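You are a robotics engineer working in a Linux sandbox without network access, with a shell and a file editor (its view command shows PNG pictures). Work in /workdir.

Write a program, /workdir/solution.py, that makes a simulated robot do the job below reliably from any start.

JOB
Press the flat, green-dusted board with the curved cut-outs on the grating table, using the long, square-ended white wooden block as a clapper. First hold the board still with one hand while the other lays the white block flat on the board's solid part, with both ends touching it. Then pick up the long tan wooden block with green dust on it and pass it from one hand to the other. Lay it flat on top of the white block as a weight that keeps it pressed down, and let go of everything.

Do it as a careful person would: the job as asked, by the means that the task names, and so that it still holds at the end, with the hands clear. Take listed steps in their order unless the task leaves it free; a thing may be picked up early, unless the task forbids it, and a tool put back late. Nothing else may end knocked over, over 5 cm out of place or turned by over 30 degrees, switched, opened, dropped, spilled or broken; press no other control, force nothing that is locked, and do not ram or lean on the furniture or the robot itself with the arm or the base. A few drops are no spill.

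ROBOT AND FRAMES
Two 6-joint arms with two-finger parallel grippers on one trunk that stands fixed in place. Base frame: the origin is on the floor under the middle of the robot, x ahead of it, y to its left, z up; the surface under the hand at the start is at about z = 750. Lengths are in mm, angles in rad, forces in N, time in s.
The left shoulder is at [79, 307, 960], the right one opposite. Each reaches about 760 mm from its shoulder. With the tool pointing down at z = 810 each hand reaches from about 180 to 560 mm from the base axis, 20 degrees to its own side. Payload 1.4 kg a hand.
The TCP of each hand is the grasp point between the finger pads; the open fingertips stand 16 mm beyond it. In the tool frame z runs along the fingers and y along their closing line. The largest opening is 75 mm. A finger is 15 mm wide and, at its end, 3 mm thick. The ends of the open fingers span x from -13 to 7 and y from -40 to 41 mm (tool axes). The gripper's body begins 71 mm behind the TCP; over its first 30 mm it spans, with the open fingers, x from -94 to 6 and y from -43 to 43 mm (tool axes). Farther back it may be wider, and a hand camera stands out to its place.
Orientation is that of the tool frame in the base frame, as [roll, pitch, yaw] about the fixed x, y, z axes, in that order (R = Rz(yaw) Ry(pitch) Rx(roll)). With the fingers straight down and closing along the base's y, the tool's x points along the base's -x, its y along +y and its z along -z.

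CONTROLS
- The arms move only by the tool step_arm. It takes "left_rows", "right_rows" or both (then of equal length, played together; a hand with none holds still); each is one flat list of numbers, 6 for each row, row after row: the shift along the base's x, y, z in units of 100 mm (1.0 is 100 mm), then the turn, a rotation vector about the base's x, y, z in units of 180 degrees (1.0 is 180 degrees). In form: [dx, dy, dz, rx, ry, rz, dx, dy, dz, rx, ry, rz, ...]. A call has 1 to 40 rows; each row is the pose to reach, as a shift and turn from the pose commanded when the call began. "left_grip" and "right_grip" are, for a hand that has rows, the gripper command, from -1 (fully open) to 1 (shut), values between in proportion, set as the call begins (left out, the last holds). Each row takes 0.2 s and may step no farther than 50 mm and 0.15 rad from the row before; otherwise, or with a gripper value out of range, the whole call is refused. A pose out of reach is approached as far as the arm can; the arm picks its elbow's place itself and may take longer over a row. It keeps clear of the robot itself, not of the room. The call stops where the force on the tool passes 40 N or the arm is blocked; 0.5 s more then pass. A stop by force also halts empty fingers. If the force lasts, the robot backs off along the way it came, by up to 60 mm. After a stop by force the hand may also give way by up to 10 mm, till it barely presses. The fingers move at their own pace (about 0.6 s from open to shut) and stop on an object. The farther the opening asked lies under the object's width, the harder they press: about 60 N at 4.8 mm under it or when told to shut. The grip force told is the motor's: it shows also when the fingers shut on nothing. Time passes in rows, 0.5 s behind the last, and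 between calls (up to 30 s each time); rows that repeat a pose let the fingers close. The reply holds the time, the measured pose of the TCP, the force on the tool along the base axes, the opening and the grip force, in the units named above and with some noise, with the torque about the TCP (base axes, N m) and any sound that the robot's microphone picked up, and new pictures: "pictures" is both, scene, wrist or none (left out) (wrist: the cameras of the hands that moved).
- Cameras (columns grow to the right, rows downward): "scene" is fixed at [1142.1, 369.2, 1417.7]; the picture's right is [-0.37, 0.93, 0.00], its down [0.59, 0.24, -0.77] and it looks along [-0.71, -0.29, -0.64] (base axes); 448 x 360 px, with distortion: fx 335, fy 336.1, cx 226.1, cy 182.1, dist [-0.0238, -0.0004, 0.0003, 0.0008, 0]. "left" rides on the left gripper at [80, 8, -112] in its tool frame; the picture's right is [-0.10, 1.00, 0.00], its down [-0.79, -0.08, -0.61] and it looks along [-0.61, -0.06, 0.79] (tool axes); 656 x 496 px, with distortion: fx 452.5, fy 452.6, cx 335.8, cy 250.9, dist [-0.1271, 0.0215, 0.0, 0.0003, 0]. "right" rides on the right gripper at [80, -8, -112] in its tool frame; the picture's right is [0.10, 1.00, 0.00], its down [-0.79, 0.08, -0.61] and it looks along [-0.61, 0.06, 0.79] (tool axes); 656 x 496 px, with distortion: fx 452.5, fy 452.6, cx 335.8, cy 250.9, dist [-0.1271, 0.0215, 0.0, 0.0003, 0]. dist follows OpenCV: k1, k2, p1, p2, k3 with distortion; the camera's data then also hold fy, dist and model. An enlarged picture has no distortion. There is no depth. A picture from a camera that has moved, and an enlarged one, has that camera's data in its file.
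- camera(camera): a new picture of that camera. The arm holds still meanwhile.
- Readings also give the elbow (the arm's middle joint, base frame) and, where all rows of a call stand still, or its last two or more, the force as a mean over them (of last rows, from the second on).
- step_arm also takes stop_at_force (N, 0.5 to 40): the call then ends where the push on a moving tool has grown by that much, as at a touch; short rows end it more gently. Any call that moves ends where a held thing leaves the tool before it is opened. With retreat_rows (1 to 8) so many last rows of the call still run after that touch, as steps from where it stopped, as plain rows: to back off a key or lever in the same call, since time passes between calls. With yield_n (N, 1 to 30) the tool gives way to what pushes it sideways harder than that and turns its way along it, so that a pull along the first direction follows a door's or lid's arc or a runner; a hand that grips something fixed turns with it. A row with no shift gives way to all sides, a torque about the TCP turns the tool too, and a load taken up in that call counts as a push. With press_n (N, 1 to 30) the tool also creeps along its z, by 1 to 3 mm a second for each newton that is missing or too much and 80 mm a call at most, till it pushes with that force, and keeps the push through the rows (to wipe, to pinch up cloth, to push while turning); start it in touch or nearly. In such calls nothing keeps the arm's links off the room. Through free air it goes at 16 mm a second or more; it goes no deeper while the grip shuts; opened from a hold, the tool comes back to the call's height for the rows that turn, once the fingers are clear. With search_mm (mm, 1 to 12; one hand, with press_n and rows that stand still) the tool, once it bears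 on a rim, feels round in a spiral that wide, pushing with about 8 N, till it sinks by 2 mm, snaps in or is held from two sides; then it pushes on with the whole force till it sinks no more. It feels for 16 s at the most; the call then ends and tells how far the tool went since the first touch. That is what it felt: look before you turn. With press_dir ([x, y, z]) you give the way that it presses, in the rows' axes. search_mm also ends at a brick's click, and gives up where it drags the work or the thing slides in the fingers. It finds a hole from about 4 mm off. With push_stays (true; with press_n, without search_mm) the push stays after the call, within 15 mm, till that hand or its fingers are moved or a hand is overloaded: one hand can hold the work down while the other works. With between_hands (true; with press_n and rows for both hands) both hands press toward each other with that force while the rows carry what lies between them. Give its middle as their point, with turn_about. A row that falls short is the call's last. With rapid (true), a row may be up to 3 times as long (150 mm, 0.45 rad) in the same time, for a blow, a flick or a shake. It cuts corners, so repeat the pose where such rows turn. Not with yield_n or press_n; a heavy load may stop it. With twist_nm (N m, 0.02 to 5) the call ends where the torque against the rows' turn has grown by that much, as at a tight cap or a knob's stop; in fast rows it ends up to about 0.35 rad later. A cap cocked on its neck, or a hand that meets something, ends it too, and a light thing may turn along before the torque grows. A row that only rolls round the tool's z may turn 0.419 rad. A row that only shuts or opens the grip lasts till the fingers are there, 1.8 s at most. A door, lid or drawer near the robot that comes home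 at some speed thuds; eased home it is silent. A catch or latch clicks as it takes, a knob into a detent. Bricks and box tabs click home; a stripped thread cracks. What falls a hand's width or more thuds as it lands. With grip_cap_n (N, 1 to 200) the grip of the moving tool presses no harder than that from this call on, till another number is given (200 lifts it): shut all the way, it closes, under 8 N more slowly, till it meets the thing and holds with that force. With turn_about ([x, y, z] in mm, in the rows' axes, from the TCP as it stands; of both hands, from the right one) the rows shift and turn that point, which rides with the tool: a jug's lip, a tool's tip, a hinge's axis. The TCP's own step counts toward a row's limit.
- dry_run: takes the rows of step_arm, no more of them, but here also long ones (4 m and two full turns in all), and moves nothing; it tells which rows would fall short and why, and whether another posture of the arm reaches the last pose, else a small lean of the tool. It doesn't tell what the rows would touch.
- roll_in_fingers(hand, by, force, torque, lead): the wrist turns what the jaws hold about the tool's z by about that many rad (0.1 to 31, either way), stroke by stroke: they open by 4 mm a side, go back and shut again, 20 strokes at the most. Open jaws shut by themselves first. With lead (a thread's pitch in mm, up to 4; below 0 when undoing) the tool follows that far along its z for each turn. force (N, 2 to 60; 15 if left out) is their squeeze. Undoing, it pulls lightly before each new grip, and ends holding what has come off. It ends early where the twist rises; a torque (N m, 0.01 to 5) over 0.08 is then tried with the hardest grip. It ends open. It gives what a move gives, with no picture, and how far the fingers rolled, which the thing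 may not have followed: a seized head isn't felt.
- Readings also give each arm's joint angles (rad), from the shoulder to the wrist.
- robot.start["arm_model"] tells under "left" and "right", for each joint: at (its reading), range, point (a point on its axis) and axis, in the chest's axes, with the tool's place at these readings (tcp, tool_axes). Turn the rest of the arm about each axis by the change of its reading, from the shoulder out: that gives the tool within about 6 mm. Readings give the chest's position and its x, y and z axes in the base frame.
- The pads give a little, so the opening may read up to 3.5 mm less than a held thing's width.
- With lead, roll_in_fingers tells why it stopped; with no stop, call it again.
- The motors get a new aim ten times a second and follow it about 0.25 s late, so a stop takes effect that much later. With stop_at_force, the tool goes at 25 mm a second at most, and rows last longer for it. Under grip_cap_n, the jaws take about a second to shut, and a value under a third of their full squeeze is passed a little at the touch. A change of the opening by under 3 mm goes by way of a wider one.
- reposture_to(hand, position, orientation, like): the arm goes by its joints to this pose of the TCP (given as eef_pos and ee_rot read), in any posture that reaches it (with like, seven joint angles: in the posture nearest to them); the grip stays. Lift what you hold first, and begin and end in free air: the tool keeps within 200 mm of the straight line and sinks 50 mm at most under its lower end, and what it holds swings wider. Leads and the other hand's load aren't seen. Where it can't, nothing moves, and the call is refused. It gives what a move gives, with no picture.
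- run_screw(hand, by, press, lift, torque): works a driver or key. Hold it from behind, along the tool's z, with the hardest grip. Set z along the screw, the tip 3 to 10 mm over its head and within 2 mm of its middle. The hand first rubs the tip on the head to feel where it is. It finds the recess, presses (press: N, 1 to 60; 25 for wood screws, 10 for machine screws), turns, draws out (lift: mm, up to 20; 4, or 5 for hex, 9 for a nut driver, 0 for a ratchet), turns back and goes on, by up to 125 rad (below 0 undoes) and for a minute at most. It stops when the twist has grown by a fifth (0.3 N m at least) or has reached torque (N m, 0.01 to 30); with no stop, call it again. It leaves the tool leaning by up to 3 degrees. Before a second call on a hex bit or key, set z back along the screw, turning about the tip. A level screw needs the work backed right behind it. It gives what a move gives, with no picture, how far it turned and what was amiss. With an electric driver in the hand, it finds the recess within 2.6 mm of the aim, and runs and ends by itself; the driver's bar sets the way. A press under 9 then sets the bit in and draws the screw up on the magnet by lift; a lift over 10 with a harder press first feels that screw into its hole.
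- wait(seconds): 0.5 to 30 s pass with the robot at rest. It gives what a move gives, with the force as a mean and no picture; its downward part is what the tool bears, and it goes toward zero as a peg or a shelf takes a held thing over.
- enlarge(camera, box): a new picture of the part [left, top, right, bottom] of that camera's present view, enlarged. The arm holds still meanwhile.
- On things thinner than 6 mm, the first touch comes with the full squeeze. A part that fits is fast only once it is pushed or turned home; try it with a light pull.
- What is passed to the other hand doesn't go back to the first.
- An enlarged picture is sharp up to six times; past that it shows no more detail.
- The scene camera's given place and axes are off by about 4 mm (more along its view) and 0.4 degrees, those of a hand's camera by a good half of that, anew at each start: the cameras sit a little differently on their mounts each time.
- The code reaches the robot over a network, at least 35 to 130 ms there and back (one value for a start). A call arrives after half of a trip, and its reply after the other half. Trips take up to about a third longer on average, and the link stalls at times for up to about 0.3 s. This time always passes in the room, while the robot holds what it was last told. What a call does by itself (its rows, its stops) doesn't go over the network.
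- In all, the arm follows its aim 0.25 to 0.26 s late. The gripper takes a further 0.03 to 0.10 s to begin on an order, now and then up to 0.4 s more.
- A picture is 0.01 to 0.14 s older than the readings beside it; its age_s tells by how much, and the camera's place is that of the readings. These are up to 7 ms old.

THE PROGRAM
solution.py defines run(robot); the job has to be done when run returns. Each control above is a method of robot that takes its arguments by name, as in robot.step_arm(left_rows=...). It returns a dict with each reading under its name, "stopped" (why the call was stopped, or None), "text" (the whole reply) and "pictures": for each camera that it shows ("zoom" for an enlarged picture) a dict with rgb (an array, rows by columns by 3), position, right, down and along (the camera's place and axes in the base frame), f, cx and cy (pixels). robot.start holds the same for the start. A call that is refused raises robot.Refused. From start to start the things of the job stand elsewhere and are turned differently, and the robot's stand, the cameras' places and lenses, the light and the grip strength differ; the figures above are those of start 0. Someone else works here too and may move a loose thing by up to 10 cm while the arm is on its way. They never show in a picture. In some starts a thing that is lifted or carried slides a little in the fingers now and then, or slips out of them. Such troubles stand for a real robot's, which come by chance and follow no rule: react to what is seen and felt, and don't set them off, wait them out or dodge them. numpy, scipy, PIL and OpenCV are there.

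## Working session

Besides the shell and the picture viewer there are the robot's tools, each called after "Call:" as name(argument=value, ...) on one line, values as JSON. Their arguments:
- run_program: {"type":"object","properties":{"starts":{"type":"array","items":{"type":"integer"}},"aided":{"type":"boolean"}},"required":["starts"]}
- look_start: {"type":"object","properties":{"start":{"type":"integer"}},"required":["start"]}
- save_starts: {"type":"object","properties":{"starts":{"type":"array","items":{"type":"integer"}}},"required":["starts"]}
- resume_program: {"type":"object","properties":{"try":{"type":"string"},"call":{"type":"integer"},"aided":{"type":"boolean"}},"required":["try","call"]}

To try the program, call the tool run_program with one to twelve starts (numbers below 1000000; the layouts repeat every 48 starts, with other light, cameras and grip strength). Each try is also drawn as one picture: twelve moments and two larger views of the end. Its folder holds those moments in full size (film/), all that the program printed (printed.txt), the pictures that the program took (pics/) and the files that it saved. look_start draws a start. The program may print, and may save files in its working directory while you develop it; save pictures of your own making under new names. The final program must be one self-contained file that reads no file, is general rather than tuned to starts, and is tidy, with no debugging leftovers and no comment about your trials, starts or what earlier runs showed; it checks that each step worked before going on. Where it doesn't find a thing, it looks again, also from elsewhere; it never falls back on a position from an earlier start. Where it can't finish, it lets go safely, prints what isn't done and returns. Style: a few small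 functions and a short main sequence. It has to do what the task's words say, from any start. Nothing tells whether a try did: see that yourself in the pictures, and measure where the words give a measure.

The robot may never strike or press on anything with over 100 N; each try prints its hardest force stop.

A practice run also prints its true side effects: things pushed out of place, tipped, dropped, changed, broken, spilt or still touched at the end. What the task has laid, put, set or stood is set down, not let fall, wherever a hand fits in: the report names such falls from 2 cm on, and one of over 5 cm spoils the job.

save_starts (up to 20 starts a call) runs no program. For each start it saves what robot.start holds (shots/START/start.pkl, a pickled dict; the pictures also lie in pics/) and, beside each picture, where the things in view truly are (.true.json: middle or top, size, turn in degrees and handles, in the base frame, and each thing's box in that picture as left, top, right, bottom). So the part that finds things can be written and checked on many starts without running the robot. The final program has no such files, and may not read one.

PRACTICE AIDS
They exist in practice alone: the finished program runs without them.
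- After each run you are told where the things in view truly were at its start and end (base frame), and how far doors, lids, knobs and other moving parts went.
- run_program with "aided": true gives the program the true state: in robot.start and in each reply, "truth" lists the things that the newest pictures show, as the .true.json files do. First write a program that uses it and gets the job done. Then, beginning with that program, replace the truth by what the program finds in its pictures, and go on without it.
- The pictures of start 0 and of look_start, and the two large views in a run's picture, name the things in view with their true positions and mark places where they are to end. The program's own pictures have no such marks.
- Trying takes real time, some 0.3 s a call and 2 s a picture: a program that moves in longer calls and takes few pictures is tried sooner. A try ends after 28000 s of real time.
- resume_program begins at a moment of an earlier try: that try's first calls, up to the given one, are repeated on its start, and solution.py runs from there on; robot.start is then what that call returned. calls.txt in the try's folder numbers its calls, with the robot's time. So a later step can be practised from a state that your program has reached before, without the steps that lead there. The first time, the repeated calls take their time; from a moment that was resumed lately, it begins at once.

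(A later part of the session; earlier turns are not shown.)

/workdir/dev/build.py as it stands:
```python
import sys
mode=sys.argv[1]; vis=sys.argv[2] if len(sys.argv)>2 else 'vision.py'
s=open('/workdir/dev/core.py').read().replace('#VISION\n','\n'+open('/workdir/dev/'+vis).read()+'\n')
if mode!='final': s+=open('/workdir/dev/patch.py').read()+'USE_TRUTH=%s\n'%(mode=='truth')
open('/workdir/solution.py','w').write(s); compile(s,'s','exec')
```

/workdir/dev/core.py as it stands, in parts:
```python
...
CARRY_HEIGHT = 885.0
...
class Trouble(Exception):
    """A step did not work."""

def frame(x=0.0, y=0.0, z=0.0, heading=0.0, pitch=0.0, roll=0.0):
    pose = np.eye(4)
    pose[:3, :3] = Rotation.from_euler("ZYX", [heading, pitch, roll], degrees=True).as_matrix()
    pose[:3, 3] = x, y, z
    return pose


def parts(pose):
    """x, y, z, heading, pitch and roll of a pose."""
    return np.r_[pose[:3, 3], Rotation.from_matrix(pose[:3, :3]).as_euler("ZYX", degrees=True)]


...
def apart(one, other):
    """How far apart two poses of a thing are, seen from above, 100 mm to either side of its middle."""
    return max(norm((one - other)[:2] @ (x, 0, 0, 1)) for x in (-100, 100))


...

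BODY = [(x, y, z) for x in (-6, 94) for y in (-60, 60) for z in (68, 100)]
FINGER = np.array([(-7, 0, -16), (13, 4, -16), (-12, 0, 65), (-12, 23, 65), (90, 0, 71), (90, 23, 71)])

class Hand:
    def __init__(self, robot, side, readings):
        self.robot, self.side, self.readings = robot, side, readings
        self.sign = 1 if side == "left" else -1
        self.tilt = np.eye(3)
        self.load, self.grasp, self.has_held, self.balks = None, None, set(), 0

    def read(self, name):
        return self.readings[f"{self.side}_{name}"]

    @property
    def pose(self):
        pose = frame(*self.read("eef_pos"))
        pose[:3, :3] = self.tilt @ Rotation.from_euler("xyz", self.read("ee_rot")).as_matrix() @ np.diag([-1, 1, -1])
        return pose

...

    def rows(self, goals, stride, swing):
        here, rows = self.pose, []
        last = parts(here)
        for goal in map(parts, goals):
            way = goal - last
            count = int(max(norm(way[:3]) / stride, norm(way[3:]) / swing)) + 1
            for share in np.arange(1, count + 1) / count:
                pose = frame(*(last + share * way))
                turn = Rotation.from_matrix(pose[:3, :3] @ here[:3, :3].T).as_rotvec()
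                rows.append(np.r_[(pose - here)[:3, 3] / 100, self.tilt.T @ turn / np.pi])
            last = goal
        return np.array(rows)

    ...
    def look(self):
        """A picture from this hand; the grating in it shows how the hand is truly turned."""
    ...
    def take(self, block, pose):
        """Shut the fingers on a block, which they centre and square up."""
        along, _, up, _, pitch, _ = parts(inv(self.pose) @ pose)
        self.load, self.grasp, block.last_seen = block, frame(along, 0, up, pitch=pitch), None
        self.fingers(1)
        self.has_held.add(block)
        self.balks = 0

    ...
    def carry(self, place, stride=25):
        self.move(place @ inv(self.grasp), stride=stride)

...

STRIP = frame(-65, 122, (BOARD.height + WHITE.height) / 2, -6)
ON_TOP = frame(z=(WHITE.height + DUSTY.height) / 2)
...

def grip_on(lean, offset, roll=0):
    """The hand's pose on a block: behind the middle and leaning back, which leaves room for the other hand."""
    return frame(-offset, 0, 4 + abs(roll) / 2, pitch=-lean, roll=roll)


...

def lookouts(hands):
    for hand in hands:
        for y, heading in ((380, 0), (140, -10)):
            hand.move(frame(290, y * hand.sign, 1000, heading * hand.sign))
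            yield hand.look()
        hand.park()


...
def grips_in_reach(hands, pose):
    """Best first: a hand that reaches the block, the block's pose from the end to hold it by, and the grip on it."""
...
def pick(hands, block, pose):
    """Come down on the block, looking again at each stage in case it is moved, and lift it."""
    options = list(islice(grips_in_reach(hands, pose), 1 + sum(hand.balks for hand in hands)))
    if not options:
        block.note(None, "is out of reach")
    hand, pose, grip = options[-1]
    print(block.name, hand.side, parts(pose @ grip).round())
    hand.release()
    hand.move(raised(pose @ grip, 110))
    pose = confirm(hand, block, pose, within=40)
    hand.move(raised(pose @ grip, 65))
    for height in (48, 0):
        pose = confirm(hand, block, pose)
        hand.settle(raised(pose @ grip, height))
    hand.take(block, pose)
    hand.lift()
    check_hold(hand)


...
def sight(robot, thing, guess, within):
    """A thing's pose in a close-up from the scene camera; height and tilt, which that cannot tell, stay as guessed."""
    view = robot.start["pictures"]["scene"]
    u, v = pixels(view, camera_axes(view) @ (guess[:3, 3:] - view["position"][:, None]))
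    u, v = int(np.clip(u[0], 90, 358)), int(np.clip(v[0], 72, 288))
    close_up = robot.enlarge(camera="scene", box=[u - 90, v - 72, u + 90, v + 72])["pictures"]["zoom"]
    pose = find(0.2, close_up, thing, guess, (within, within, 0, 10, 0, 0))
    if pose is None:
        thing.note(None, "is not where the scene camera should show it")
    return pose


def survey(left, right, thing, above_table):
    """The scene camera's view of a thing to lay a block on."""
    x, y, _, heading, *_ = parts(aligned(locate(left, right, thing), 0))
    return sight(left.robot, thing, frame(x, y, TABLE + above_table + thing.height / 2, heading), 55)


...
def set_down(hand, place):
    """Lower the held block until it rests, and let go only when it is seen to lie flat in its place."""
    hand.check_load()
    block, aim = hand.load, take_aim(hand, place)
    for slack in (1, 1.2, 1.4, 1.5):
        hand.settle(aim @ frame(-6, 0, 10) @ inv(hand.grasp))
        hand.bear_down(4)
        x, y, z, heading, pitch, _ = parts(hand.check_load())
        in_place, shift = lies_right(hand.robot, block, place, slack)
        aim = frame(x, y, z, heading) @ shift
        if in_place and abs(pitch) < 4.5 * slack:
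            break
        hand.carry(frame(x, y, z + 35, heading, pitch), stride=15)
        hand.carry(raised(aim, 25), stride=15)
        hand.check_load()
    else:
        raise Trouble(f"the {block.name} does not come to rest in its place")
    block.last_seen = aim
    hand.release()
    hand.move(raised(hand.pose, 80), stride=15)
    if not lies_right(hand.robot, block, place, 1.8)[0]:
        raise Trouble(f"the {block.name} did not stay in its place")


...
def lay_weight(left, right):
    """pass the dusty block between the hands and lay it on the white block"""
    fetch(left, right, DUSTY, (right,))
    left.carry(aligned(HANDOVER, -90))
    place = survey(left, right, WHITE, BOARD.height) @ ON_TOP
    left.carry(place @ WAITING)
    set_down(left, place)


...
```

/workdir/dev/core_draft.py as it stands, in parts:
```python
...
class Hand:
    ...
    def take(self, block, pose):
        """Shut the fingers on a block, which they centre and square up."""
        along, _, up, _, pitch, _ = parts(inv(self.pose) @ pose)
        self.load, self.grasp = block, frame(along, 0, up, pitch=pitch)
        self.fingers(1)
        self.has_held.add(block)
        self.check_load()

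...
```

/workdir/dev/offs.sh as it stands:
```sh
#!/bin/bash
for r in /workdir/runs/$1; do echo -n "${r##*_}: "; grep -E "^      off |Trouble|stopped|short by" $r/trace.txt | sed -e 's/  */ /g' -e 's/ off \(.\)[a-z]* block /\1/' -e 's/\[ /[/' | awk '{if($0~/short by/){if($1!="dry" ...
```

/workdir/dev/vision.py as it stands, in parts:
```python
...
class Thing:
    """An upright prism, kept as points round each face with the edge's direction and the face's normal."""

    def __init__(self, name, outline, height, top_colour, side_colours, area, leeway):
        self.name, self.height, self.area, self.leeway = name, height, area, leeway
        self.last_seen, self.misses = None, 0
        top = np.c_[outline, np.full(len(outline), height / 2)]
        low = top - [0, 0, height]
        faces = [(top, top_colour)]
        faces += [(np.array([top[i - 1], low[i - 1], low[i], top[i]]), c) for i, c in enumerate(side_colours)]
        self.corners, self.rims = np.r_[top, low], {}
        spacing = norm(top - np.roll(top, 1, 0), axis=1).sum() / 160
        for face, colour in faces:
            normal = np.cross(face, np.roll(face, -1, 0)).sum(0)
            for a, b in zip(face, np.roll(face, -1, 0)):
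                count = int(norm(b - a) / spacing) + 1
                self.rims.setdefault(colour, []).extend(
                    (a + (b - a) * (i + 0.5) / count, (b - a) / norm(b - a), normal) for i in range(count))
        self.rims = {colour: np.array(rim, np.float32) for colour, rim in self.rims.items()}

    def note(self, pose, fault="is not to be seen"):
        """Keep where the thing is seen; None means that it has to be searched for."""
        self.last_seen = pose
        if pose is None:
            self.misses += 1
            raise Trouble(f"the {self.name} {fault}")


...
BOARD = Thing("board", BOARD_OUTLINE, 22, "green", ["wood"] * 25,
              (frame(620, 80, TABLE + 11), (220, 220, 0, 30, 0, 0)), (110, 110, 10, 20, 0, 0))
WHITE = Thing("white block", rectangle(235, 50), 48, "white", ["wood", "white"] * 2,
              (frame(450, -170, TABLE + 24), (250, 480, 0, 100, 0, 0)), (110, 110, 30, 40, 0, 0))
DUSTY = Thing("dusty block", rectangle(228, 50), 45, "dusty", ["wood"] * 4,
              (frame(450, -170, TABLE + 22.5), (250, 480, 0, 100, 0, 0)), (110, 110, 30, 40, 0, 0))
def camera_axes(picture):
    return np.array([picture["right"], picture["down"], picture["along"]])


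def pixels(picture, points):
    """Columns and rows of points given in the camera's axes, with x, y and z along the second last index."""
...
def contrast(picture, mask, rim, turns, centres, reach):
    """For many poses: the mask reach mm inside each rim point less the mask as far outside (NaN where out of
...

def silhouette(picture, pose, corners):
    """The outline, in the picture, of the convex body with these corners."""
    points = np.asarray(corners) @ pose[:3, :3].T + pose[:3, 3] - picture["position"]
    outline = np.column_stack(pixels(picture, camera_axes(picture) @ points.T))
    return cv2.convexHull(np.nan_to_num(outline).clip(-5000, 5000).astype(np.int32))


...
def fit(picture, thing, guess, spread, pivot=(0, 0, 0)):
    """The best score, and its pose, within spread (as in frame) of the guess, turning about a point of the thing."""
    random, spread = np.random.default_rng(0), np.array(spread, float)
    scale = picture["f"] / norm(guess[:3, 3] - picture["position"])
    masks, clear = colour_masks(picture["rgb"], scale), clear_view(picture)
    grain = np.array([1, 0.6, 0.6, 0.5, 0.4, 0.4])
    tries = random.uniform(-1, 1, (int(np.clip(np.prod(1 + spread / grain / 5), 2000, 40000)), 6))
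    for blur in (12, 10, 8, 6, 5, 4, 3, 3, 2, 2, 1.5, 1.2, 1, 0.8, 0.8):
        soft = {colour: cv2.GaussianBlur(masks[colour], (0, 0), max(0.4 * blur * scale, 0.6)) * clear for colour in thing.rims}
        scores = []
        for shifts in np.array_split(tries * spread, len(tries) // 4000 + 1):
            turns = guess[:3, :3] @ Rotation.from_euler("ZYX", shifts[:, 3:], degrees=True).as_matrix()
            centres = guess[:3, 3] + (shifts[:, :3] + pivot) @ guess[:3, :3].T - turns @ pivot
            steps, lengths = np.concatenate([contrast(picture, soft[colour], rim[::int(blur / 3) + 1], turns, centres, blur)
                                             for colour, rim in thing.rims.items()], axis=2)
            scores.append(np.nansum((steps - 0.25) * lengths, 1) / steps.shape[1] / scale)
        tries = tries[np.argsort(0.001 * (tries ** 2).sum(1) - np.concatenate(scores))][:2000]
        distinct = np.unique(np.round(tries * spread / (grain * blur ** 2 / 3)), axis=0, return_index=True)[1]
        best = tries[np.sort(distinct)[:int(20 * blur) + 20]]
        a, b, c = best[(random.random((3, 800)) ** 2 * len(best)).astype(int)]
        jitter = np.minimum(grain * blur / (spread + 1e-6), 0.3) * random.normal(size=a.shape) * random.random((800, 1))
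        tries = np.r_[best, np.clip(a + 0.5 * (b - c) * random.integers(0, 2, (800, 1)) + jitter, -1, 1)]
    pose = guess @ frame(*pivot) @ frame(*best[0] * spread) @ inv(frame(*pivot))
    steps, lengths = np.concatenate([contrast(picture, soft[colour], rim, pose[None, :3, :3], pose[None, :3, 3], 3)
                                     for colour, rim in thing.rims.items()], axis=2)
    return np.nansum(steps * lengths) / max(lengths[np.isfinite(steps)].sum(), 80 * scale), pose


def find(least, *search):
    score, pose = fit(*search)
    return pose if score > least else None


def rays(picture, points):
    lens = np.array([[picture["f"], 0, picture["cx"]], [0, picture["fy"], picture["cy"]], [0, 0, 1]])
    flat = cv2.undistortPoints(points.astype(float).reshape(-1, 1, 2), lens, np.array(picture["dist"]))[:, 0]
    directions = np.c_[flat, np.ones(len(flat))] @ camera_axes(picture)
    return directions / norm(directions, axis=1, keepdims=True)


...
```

Call:
run_program(starts=[35,37,38,39,41,42,43,45,47,23], aided=true)

```text
start 35: the program ran to its end; ended at 215 s after 124 calls; force stops 0; side effects: none; picture: runs/026_start35/film.png
truly, at the start (base frame, mm): routed offcut middle [584.0, 28.0, 761.0], turned 180.0 degrees; white wooden block middle [353.0, -228.0, 774.0], turned 16.0 degrees; dusty wooden block middle [422.0, -411.0, 772.0], turned -132.0 degrees; thin wooden sliver middle [476.0, -93.0, 764.0], turned 180.0 degrees
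truly, at the end (base frame, mm): routed offcut middle [584.0, 28.0, 761.0], turned 180.0 degrees; white wooden block middle [520.0, 155.0, 796.0], turned 173.0 degrees; dusty wooden block middle [520.0, 157.0, 842.0], turned -7.0 degrees; wood file middle [484.0, -676.0, 765.0], turned -81.0 degrees; thin wooden sliver middle [476.0, -93.0, 764.0], turned 180.0 degrees; white foam scrap middle [563.0, -606.0, 764.0], turned -168.0 degrees; medium hex key middle [403.0, -758.0, 754.0], turned -174.0 degrees
white block right [ 283. -258.  778.   17.   -8.    0.]
dusty block right [ 386. -461.  776.   50.  -28.    0.]

start 37: the program ran to its end; ended at 279 s after 166 calls; force stops 0; side effects: none; picture: runs/026_start37/film.png
truly, at the start (base frame, mm): routed offcut middle [658.0, 107.0, 761.0], turned 180.0 degrees; white wooden block middle [413.0, -145.0, 774.0], turned 15.0 degrees; dusty wooden block middle [436.0, -323.0, 772.0], turned -126.0 degrees; thin wooden sliver middle [550.0, 65.0, 764.0], turned 180.0 degrees
truly, at the end (base frame, mm): routed offcut middle [657.0, 107.0, 761.0], turned 180.0 degrees; white wooden block middle [592.0, 234.0, 796.0], turned 174.0 degrees; dusty wooden block middle [590.0, 234.0, 842.0], turned -6.0 degrees; wood file middle [557.0, -598.0, 765.0], turned -81.0 degrees; medium hex key middle [477.0, -680.0, 754.0], turned -174.0 degrees; white foam scrap middle [637.0, -528.0, 764.0], turned -168.0 degrees; steel rule middle [381.0, -722.0, 751.0], turned 94.0 degrees
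white block right [ 365. -146.  778.   15.  -28.   -0.]
Trouble: the white block is not in the right hand.
white block right [ 346. -156.  778.   15.  -28.    0.]
dusty block right [ 410. -351.  776.   54.  -28.   -0.]

start 38: the program ran to its end; ended at 236 s after 145 calls; force stops 0; side effects: none; picture: runs/026_start38/film.png
truly, at the start (base frame, mm): routed offcut middle [503.0, 103.0, 761.0], turned 180.0 degrees; white wooden block middle [373.0, -144.0, 774.0], turned 11.0 degrees; dusty wooden block middle [295.0, -349.0, 772.0], turned 128.0 degrees; thin wooden sliver middle [418.0, 47.0, 764.0], turned 180.0 degrees; wood file middle [394.0, -598.0, 765.0], turned -81.0 degrees; white foam scrap middle [474.0, -528.0, 764.0], turned -168.0 degrees
truly, at the end (base frame, mm): routed offcut middle [503.0, 103.0, 761.0], turned 180.0 degrees; white wooden block middle [431.0, 230.0, 796.0], turned 174.0 degrees; dusty wooden block middle [420.0, 231.0, 842.0], turned -7.0 degrees; wood file middle [394.0, -598.0, 765.0], turned -81.0 degrees; white foam scrap middle [474.0, -528.0, 764.0], turned -168.0 degrees; medium hex key middle [314.0, -680.0, 754.0], turned -174.0 degrees; thin wooden sliver middle [418.0, 47.0, 764.0], turned 180.0 degrees; steel rule middle [218.0, -722.0, 751.0], turned 94.0 degrees
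white block right [ 285. -170.  778.   12.   -8.    0.]
dusty block right [ 233. -306.  776.  -52.   -8.    0.]
Trouble: the dusty block is not where it was expected.
dusty block right [ 322. -299.  776.  -52.  -28.    0.]

start 39: the program ran to its end; ended at 216 s after 131 calls; force stops 0; side effects: none; picture: runs/026_start39/film.png
truly, at the start (base frame, mm): routed offcut middle [550.0, 107.0, 761.0], turned 180.0 degrees; white wooden block middle [296.0, -120.0, 774.0], turned 180.0 degrees; dusty wooden block middle [334.0, -298.0, 772.0], turned -171.0 degrees; thin wooden sliver middle [460.0, 55.0, 764.0], turned 180.0 degrees; wood file middle [450.0, -598.0, 765.0], turned -81.0 degrees; white foam scrap middle [529.0, -528.0, 764.0], turned -168.0 degrees
truly, at the end (base frame, mm): routed offcut middle [550.0, 108.0, 761.0], turned 180.0 degrees; white wooden block middle [481.0, 234.0, 796.0], turned -6.0 degrees; dusty wooden block middle [476.0, 235.0, 842.0], turned -6.0 degrees; wood file middle [450.0, -598.0, 765.0], turned -81.0 degrees; white foam scrap middle [529.0, -528.0, 764.0], turned -168.0 degrees; medium hex key middle [369.0, -680.0, 754.0], turned -174.0 degrees; steel rule middle [273.0, -722.0, 751.0], turned 94.0 degrees; thin wooden sliver middle [460.0, 55.0, 764.0], turned 180.0 degrees
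white block right [ 229. -114.  778.   -0.   -8.    0.]
dusty block right [ 266. -299.  776.    8.   -8.    0.]

start 41: the program ran to its end; ended at 260 s after 165 calls; force stops 0; side effects: none; picture: runs/026_start41/film.png
truly, at the start (base frame, mm): routed offcut middle [634.0, 7.0, 761.0], turned 180.0 degrees; white wooden block middle [380.0, -220.0, 774.0], turned 180.0 degrees; dusty wooden block middle [531.0, -325.0, 772.0], turned 171.0 degrees; thin wooden sliver middle [526.0, -85.0, 764.0], turned 180.0 degrees; wood file middle [534.0, -698.0, 765.0], turned -81.0 degrees
truly, at the end (base frame, mm): routed offcut middle [634.0, 7.0, 761.0], turned 180.0 degrees; white wooden block middle [563.0, 131.0, 796.0], turned -7.0 degrees; dusty wooden block middle [557.0, 130.0, 842.0], turned -7.0 degrees; wood file middle [534.0, -698.0, 765.0], turned -81.0 degrees; thin wooden sliver middle [526.0, -85.0, 764.0], turned 180.0 degrees; white foam scrap middle [613.0, -628.0, 764.0], turned -168.0 degrees
white block right [ 295. -231.  778.    0.   -8.    0.]
Trouble: the white block is not where it was expected.
white block right [ 331. -244.  779.   -1.  -28.   -0.]
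dusty block right [ 463. -323.  776.  -10.  -28.    0.]

start 42: the program ran to its end; ended at 220 s after 125 calls; force stops 0; side effects: none; picture: runs/026_start42/film.png
truly, at the start (base frame, mm): routed offcut middle [584.0, 82.0, 761.0], turned 180.0 degrees; white wooden block middle [330.0, -145.0, 774.0], turned 180.0 degrees; dusty wooden block middle [298.0, -309.0, 772.0], turned -78.0 degrees; thin wooden sliver middle [476.0, -35.0, 764.0], turned 180.0 degrees
truly, at the end (base frame, mm): routed offcut middle [584.0, 82.0, 761.0], turned 180.0 degrees; white wooden block middle [517.0, 208.0, 796.0], turned -7.0 degrees; dusty wooden block middle [515.0, 208.0, 842.0], turned 173.0 degrees; wood file middle [484.0, -623.0, 765.0], turned -81.0 degrees; white foam scrap middle [563.0, -553.0, 764.0], turned -168.0 degrees; medium hex key middle [403.0, -705.0, 754.0], turned -174.0 degrees; thin wooden sliver middle [476.0, -35.0, 764.0], turned 180.0 degrees; steel rule middle [307.0, -747.0, 751.0], turned 94.0 degrees
white block right [ 250. -151.  778.    0.   -8.    0.]
dusty block right [ 279. -254.  776.  -77.  -28.    0.]

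start 43: the program ran to its end; ended at 276 s after 168 calls; force stops 0; side effects: none; picture: runs/026_start43/film.png
truly, at the start (base frame, mm): routed offcut middle [570.0, 102.0, 761.0], turned 180.0 degrees; white wooden block middle [316.0, -129.0, 774.0], turned -171.0 degrees; dusty wooden block middle [365.0, -324.0, 772.0], turned 106.0 degrees; thin wooden sliver middle [441.0, 47.0, 764.0], turned 180.0 degrees; wood file middle [478.0, -598.0, 765.0], turned -81.0 degrees; white foam scrap middle [557.0, -528.0, 764.0], turned -168.0 degrees
truly, at the end (base frame, mm): routed offcut middle [570.0, 102.0, 761.0], turned 180.0 degrees; white wooden block middle [497.0, 224.0, 796.0], turned -5.0 degrees; dusty wooden block middle [496.0, 226.0, 842.0], turned -5.0 degrees; wood file middle [478.0, -598.0, 765.0], turned -81.0 degrees; white foam scrap middle [557.0, -528.0, 764.0], turned -168.0 degrees; medium hex key middle [397.0, -680.0, 754.0], turned -174.0 degrees; steel rule middle [301.0, -722.0, 751.0], turned 94.0 degrees; thin wooden sliver middle [441.0, 47.0, 764.0], turned 180.0 degrees
white block right [ 241. -135.  778.    9.   -8.    0.]
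Trouble: the white block is not in the right hand.
white block right [ 230. -143.  778.    8.   -8.    0.]
dusty block right [ 348. -259.  776.  -73.  -28.   -0.]
Trouble: the dusty block is not in the right hand.
dusty block right [ 341. -260.  776.  -77.  -28.    0.]

start 45: the program ran to its end; ended at 262 s after 161 calls; force stops 0; side effects: none; picture: runs/026_start45/film.png
truly, at the start (base frame, mm): routed offcut middle [534.0, 72.0, 761.0], turned 180.0 degrees; white wooden block middle [395.0, -231.0, 774.0], turned -133.0 degrees; dusty wooden block middle [362.0, -404.0, 772.0], turned 14.0 degrees; thin wooden sliver middle [426.0, 29.0, 764.0], turned 180.0 degrees; wood file middle [434.0, -633.0, 765.0], turned -81.0 degrees
truly, at the end (base frame, mm): routed offcut middle [534.0, 71.0, 761.0], turned 180.0 degrees; white wooden block middle [466.0, 195.0, 796.0], turned -6.0 degrees; dusty wooden block middle [463.0, 195.0, 842.0], turned 174.0 degrees; wood file middle [434.0, -633.0, 765.0], turned -81.0 degrees; white foam scrap middle [513.0, -563.0, 764.0], turned -168.0 degrees; medium hex key middle [353.0, -715.0, 754.0], turned -174.0 degrees; thin wooden sliver middle [426.0, 29.0, 764.0], turned 180.0 degrees
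white block right [ 353. -269.  778.   47.  -28.    0.]
Trouble: the white block is not where it was expected.
white block right [ 297. -279.  777.   46.  -28.    0.]
Trouble: the right hand does not get to its place.
white block right [ 258. -296.  778.   46.    0.    0.]
dusty block right [ 302. -411.  776.   13.  -28.    0.]

start 47: the program ran to its end; ended at 203 s after 116 calls; force stops 0; side effects: none; picture: runs/026_start47/film.png
truly, at the start (base frame, mm): routed offcut middle [634.0, 70.0, 761.0], turned 180.0 degrees; white wooden block middle [420.0, -167.0, 774.0], turned 172.0 degrees; dusty wooden block middle [415.0, -352.0, 772.0], turned -155.0 degrees; thin wooden sliver middle [526.0, 28.0, 764.0], turned 180.0 degrees; wood file middle [534.0, -635.0, 765.0], turned -81.0 degrees
truly, at the end (base frame, mm): routed offcut middle [634.0, 70.0, 761.0], turned 180.0 degrees; white wooden block middle [565.0, 194.0, 796.0], turned 174.0 degrees; dusty wooden block middle [565.0, 201.0, 842.0], turned -6.0 degrees; wood file middle [534.0, -635.0, 765.0], turned -81.0 degrees; white foam scrap middle [613.0, -565.0, 764.0], turned -168.0 degrees; medium hex key middle [453.0, -717.0, 754.0], turned -174.0 degrees
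white block left [ 364. -170.  778.   -8.  -30.    0.]
dusty block right [ 352. -382.  776.   25.  -28.    0.]

start 23: the program ran to its end; ended at 243 s after 144 calls; force stops 0; side effects: none; picture: runs/026_start23/film.png
truly, at the start (base frame, mm): routed offcut middle [668.0, 57.0, 761.0], turned 180.0 degrees; white wooden block middle [369.0, -182.0, 774.0], turned 175.0 degrees; dusty wooden block middle [363.0, -414.0, 772.0], turned 134.0 degrees; thin wooden sliver middle [575.0, -18.0, 764.0], turned 173.0 degrees
truly, at the end (base frame, mm): routed offcut middle [668.0, 57.0, 761.0], turned 180.0 degrees; white wooden block middle [611.0, 187.0, 796.0], turned -7.0 degrees; dusty wooden block middle [620.0, 189.0, 842.0], turned -6.0 degrees; wood file middle [567.0, -648.0, 765.0], turned -81.0 degrees; white foam scrap middle [646.0, -578.0, 764.0], turned -168.0 degrees; medium hex key middle [486.0, -730.0, 754.0], turned -174.0 degrees
white block right [ 296. -179.  778.   -4.   -8.    0.]
dusty block right [ 327. -369.  776.  -46.  -28.    0.]
Trouble: the dusty block is not where it was expected.
dusty block right [ 357. -331.  780.  -42.  -28.    0.]
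```

```bash
cd /workdir/dev; ./offs.sh '026_*'
```

```text
start23: w[-10 -7 47 1 -0 0] w[-7 -1 12 -0 2 -1] w[8 5 0 -0 0 0] w[8 5 0 -0 0 0] Trouble: the dusty block is not where it was expected. d[-11 -6 38 -2 3 -2] d[5 -0 26 -0 -1 0] d[9 3 0 1 0 0] d[10 3 0 1 0 0] 
start35: w[-6 -6 52 2 -1 0] w[-1 -1 19 -1 0 -1] w[1 2 0 -0 0 0] w[2 2 0 -0 0 0] d[-1 -6 59 2 -2 -0] d[-2 2 17 0 1 0] d[-0 2 0 0 0 0] d[-1 3 0 -0 0 0] 
start37: (stop@21) Trouble: the white block is not in the right hand. w[-11 -1 43 1 1 -1] w[1 -1 21 0 0 0] w[4 9 0 -1 0 0] w[-4 1 0 0 0 0] (reach@95) w[-4 2 0 0 0 0] d[-6 -1 50 0 -0 -0] d[0 1 20 -0 0 -0] d[4 9 0 0 0 0] d[-3 -1 0 -0 0 0] d[-2 -0 0 0 0 0] 
start38: w[-5 -6 45 1 0 -0] w[-0 -2 20 0 0 -0] w[-6 1 0 0 0 0] w[-6 1 0 0 0 0] Trouble: the dusty block is not where it was expected. d[-6 -4 46 2 0 0] d[0 -1 20 0 -0 -0] d[-12 1 0 -0 0 0] d[-11 0 0 -0 0 0] 
start39: w[8 3 51 1 -0 0] w[0 2 21 -0 0 -0] w[-4 2 0 -0 0 0] w[-4 2 0 -0 0 0] d[12 4 53 1 -1 0] d[-1 2 21 0 -0 0] d[-5 0 0 0 0 0] d[-4 0 0 0 0 0] 
start41: Trouble: the white block is not where it was expected. w[-17 -27 49 1 -0 1] w[-0 4 18 0 0 -0] w[5 12 0 -0 0 0] w[-4 -2 0 -0 0 0] (reach@93) w[-4 -2 0 -0 0 0] d[-19 -23 47 1 0 0] d[2 2 21 0 -0 1] d[1 12 0 0 0 0] d[-5 -2 0 -1 0 0] (reach@159) d[-6 -1 0 0 0 0] 
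start42: w[-11 0 49 2 -0 -0] w[-5 -1 16 -0 1 -0] w[-1 1 0 -0 0 0] w[-1 0 0 -0 0 0] d[-9 2 57 2 -1 -0] d[-1 -2 20 -0 0 -0] d[-2 -1 0 -1 0 0] d[-2 -1 0 -1 0 0] 
start43: (stop@25) Trouble: the white block is not in the right hand. w[-8 6 51 1 -1 -1] w[-2 5 18 0 1 0] w[-3 -1 0 0 0 0] (reach@93) w[-3 -0 0 0 0 0] (stop@111) Trouble: the dusty block is not in the right hand. d[-11 5 51 2 0 -1] d[2 2 19 -0 -0 0] d[-0 0 0 -0 0 0] (reach@162) d[-1 0 0 -0 0 0] 
start45: Trouble: the white block is not where it was expected. (reach@33) (reach@34) (reach@35) (reach@36) Trouble: the right hand does not get to its place. w[-2 6 48 1 0 0] w[2 3 22 0 -1 -1] w[-0 -2 0 0 0 0] w[-0 -1 0 -0 0 0] d[-0 8 52 1 -2 1] d[-2 2 19 0 0 -0] d[-3 1 0 0 0 0] d[-3 0 0 0 0 0] 
start47: (reach@18) w[-17 -16 59 0 -1 -1] w[-6 3 15 -0 1 -0] w[-1 9 0 -0 0 0] w[-3 -2 0 0 0 0] w[-3 -2 0 0 0 0] d[-16 -10 58 2 -1 1] d[-8 1 11 -1 2 -0] d[-2 6 0 -1 0 0] d[-0 7 0 0 0 0] 
```

```bash
cd /workdir/dev; cp core.py core_c5.py; cp vision.py vision_c5.py; python3 - <<'E'
import re
s=open('core.py').read()
def rep(a,b):
    global s
    assert s.count(a)==1,(a,s.count(a)); s=s.replace(a,b)
rep('''def frame(x=0.0, y=0.0, z=0.0, heading=0.0, pitch=0.0, roll=0.0):
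''','''def frame(x=0.0, y=0.0, z=0.0, heading=0.0, pitch=0.0, roll=0.0):
    """A pose from a place and angles in degrees."""
''')
rep('''class Hand:
    def __init__''','''class Hand:
    """One arm, with the block it holds (load), that block's pose in it (grasp) and its readings' error (tilt)."""

    def __init__''')
rep('''BODY = [(x''','''# Corners of the gripper's body and of one finger, in the hand's frame.
BODY = [(x''')
rep('''    def rows(self, goals, stride, swing):
''','''    def rows(self, goals, stride, swing):
        """step_arm rows through these poses, each of at most stride mm and swing degrees."""
''')
rep('''        self.load, self.grasp, block.last_seen = block, frame(along, 0, up, pitch=pitch), None
''','''        self.load, self.grasp = block, frame(along, 0, up, pitch=pitch)
        block.last_seen = None
''')
a=s.index('STRIP = frame('); b=s.index('def grip_on')
s=s[:a]+'''STRIP = frame(-65, 122, (BOARD.height + WHITE.height) / 2, -6)  # the white block on the board's solid long side
ON_TOP = frame(z=(WHITE.height + DUSTY.height) / 2)
HOLD_SPOT = frame(-205, -100)
HANDOVER = frame(370, -90, CARRY_HEIGHT, 90)
WAITING = frame(-20, -25, 80)  # a carried block, from the place where it is to lie
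TOLERANCE = np.array([13, 6, 1, 3, 1, 1])  # of a laid block, in the order of parts()

# Ways to hold a block, best first: the hand, then the arguments of grip_on().
GRIPS = [("left", 30, 45), ("left", 22, 45), ("right", 28, 60), ("right", 21, 63), ("right", 8, 74), ("right", 0, 76),
         ("right", 8, 60), ("right", 0, 60), ("left", 40, 45), ("left", 10, 45), ("right", 0, 52)]
GRIPS += [("right", 0, 66, roll) for roll in (8, -8, 13, -13)]


'''+s[b:]
rep('''def lookouts(hands):
''','''def lookouts(hands):
    """Pictures of the table from above, taken by these hands."""
''')
rep('''    options = list(islice(grips_in_reach(hands, pose), 1 + sum(hand.balks for hand in hands)))
''','''    worn_out = sum(hand.balks for hand in hands)
    options = list(islice(grips_in_reach(hands, pose), worn_out + 1))
''')
s=s.replace('worn_out','passed_over').replace('passed_over','failed_grips')
rep('''    u, v = pixels(view, camera_axes(view) @ (guess[:3, 3:] - view["position"][:, None]))
    u, v = int(np.clip(u[0], 90, 358)), int(np.clip(v[0], 72, 288))
    close_up = robot.enlarge(camera="scene", box=[u - 90, v - 72, u + 90, v + 72])["pictures"]["zoom"]
''','''    size, half = view["rgb"].shape[1::-1], np.array([90, 72])
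    middle = np.ravel(pixels(view, camera_axes(view) @ (guess[:3, 3:] - view["position"][:, None])))
    middle = np.clip(middle, half, size - half).astype(int)
    close_up = robot.enlarge(camera="scene", box=np.r_[middle - half, middle + half].tolist())["pictures"]["zoom"]
''')
rep("    block.last_seen = aim\n","    block.last_seen = block.laid_at = place\n")
rep('''    place = survey(left, right, WHITE, BOARD.height) @ ON_TOP
    left.carry(place @ WAITING)
    set_down(left, place)
''','''    clapper = survey(left, right, WHITE, BOARD.height)
    if apart(clapper, WHITE.laid_at) > 35:
        raise Trouble("the white block no longer lies where it was laid")
    left.carry(clapper @ ON_TOP @ WAITING)
    set_down(left, clapper @ ON_TOP)
''')
s=re.sub(r"(?m)^( +print\((?:'      |block\.name).*)$",r"\1  # DEV",s)
open('core.py','w').write(s)
s=open('vision.py').read()
rep("        self.last_seen, self.misses = None, 0\n","        self.last_seen, self.laid_at, self.misses = None, None, 0\n")
rep('''    """An upright prism, kept as points round each face with the edge's direction and the face's normal."""
''','''    """An upright prism, kept as points round each face with the edge's direction and the face's normal.

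    area is the guess and spread (see fit) of a full search, leeway the spread of a search near a known pose.
    """
''')
rep('''def find(least, *search):
''','''def find(least, *search):
    """The fitted pose, or None if its score stays under least."""
''')
rep('''def rays(picture, points):
''','''def rays(picture, points):
    """Directions, in the base frame, in which these pixels look."""
''')
rep('''        soft = {colour: cv2.GaussianBlur(masks[colour], (0, 0), max(0.4 * blur * scale, 0.6)) * clear for colour in thing.rims}
''','''        sigma = max(0.4 * blur * scale, 0.6)
        soft = {colour: cv2.GaussianBlur(masks[colour], (0, 0), sigma) * clear for colour in thing.rims}
''')
rep('''            steps, lengths = np.concatenate([contrast(picture, soft[colour], rim[::int(blur / 3) + 1], turns, centres, blur)
                                             for colour, rim in thing.rims.items()], axis=2)
''','''            steps, lengths = contrasts(picture, soft, thing, turns, centres, blur, int(blur / 3) + 1)
''')
rep('''    steps, lengths = np.concatenate([contrast(picture, soft[colour], rim, pose[None, :3, :3], pose[None, :3, 3], 3)
                                     for colour, rim in thing.rims.items()], axis=2)
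''','''    steps, lengths = contrasts(picture, soft, thing, pose[None, :3, :3], pose[None, :3, 3], 3, 1)
''')
rep('''def silhouette(''','''def contrasts(picture, masks, thing, turns, centres, reach, every):
    """contrast() over all of a thing's rims."""
    return np.concatenate([contrast(picture, masks[colour], rim[::every], turns, centres, reach)
                           for colour, rim in thing.rims.items()], axis=2)


def silhouette(''')
rep('''    """The best score, and its pose, within spread (as in frame) of the guess, turning about a point of the thing."""
''','''    """The best score, and its pose, within spread (as in frame) of the guess, turning about a point of the thing.

    A population of poses is bred from coarse to fine; a pose scores where its edges lie on the colours' borders.
    """
''')
rep('''        jitter = np.minimum(grain * blur / (spread + 1e-6), 0.3) * random.normal(size=a.shape) * random.random((800, 1))
''','''        jitter = random.normal(size=a.shape) * random.random((800, 1)) * np.minimum(grain * blur / (spread + 1e-6), 0.3)
''')
s=re.sub(r"(?m)^( +print\('      .*)$",r"\1  # DEV",s)
open('vision.py','w').write(s.rstrip('\n')+'\n\n')
b=open('build.py').read()
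b=b.replace("open('/workdir/solution.py'","if mode=='final': s=''.join(l for l in s.splitlines(True) if '# DEV' not in l)\nopen('/workdir/solution.py'")
open('build.py','w').write(b)
E
python3 build.py final; cd ..; grep -n "print\|DEV\|open(" solution.py; awk 'length>120{print FILENAME": "FNR": "length}' solution.py; wc -l solution.py; python3 -m pyflakes solution.py 2>&1 | head; sed -n 1,60p solution.py; sed -n 225,245p solution.py
```

```text
640:            print(f"Trouble: {trouble}.")
653:        print(f"Not done: {step.__doc__}.")
653 solution.py
python3.13: No module named pyflakes
"""Lay the white block on the held board, then pass the dusty block between the hands and stack it on top.

Poses are 4x4 matrices in the base frame (mm). A block's x axis runs along it, its z axis up.
A hand's z axis runs from the TCP back along the fingers, its x axis away from its camera.
"""
from itertools import islice, product

import cv2
import numpy as np
from numpy.linalg import inv, norm
from scipy.spatial.transform import Rotation

TABLE = 750.0
CARRY_HEIGHT = 885.0
SLAB_EDGE = np.array([176.0, 0.0, 860.0])  # upper front edge of the slab that the arms stand on


class Trouble(Exception):
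    """A step did not work."""


def frame(x=0.0, y=0.0, z=0.0, heading=0.0, pitch=0.0, roll=0.0):
    """A pose from a place and angles in degrees."""
    pose = np.eye(4)
    pose[:3, :3] = Rotation.from_euler("ZYX", [heading, pitch, roll], degrees=True).as_matrix()
    pose[:3, 3] = x, y, z
    return pose


def parts(pose):
    """x, y, z, heading, pitch and roll of a pose."""
    return np.r_[pose[:3, 3], Rotation.from_matrix(pose[:3, :3]).as_euler("ZYX", degrees=True)]


def raised(pose, by):
    return frame(z=by) @ pose


def apart(one, other):
    """How far apart two poses of a thing are, seen from above, 100 mm to either side of its middle."""
    return max(norm((one - other)[:2] @ (x, 0, 0, 1)) for x in (-100, 100))


def aligned(pose, heading):
    """The same block, described from the end that makes it point nearest to this heading."""
    return pose if np.cos(np.radians(parts(pose)[3] - heading)) > 0 else pose @ frame(heading=180)


# ---------------------------------------------------------------- seeing

def ramp(value, zero, one):
    return np.clip((value - zero) / (one - zero), 0, 1)


def tints(rgb, blur):
    """Warmth (red over blue), greenness and brightness of the blurred picture."""
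    red, green, blue = cv2.split(np.log(cv2.GaussianBlur(rgb.astype(np.float32), (0, 0), blur) + 6))
    return red - blue, 2 * green - red - blue, np.exp((red + green + blue) / 3)


    u, v = lines.mean(1).astype(int).T
    masks = colour_masks(picture["rgb"], 2)
    clear = cv2.blur(10 * np.isnan(clear_view(picture)) + masks["wood"] + masks["white"], (17, 17))[v, u] < 0.1
    first, last = rays(picture, lines[:, 0]), rays(picture, lines[:, 1])
    keep = clear & (length > 12) & (first[:, 2] < -0.15)
    planes, middles, length = np.cross(first, last)[keep], (first + last)[keep] / 2, length[keep]
    planes /= norm(planes, axis=1, keepdims=True)
    turn, each = np.eye(3), np.arange(len(planes))
    for tolerance in np.radians([6, 5, 4, 3, 3, 2, 2, 1.5, 1, 1, 0.7, 0.7, 0.5, 0.5]):
        normals, lever = planes @ turn.T, np.sqrt(1 - (middles @ turn.T)[:, :2] ** 2)
        axis = np.argmin(abs(normals[:, :2] / lever), axis=1)
        miss = (normals[:, :2] / lever)[each, axis]
        slope = np.cross(normals, np.eye(3)[axis]) / lever[each, axis, None]
        weighted = slope.T * np.minimum(length, 40) / (1 + (miss / tolerance) ** 2) ** 2
        turn = Rotation.from_rotvec(-np.linalg.solve(weighted @ slope + np.eye(3), weighted @ miss)).as_matrix() @ turn
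    quality = np.linalg.eigvalsh(weighted @ slope)[0]
    return turn if quality > 40 else None



# ---------------------------------------------------------------- moving
```

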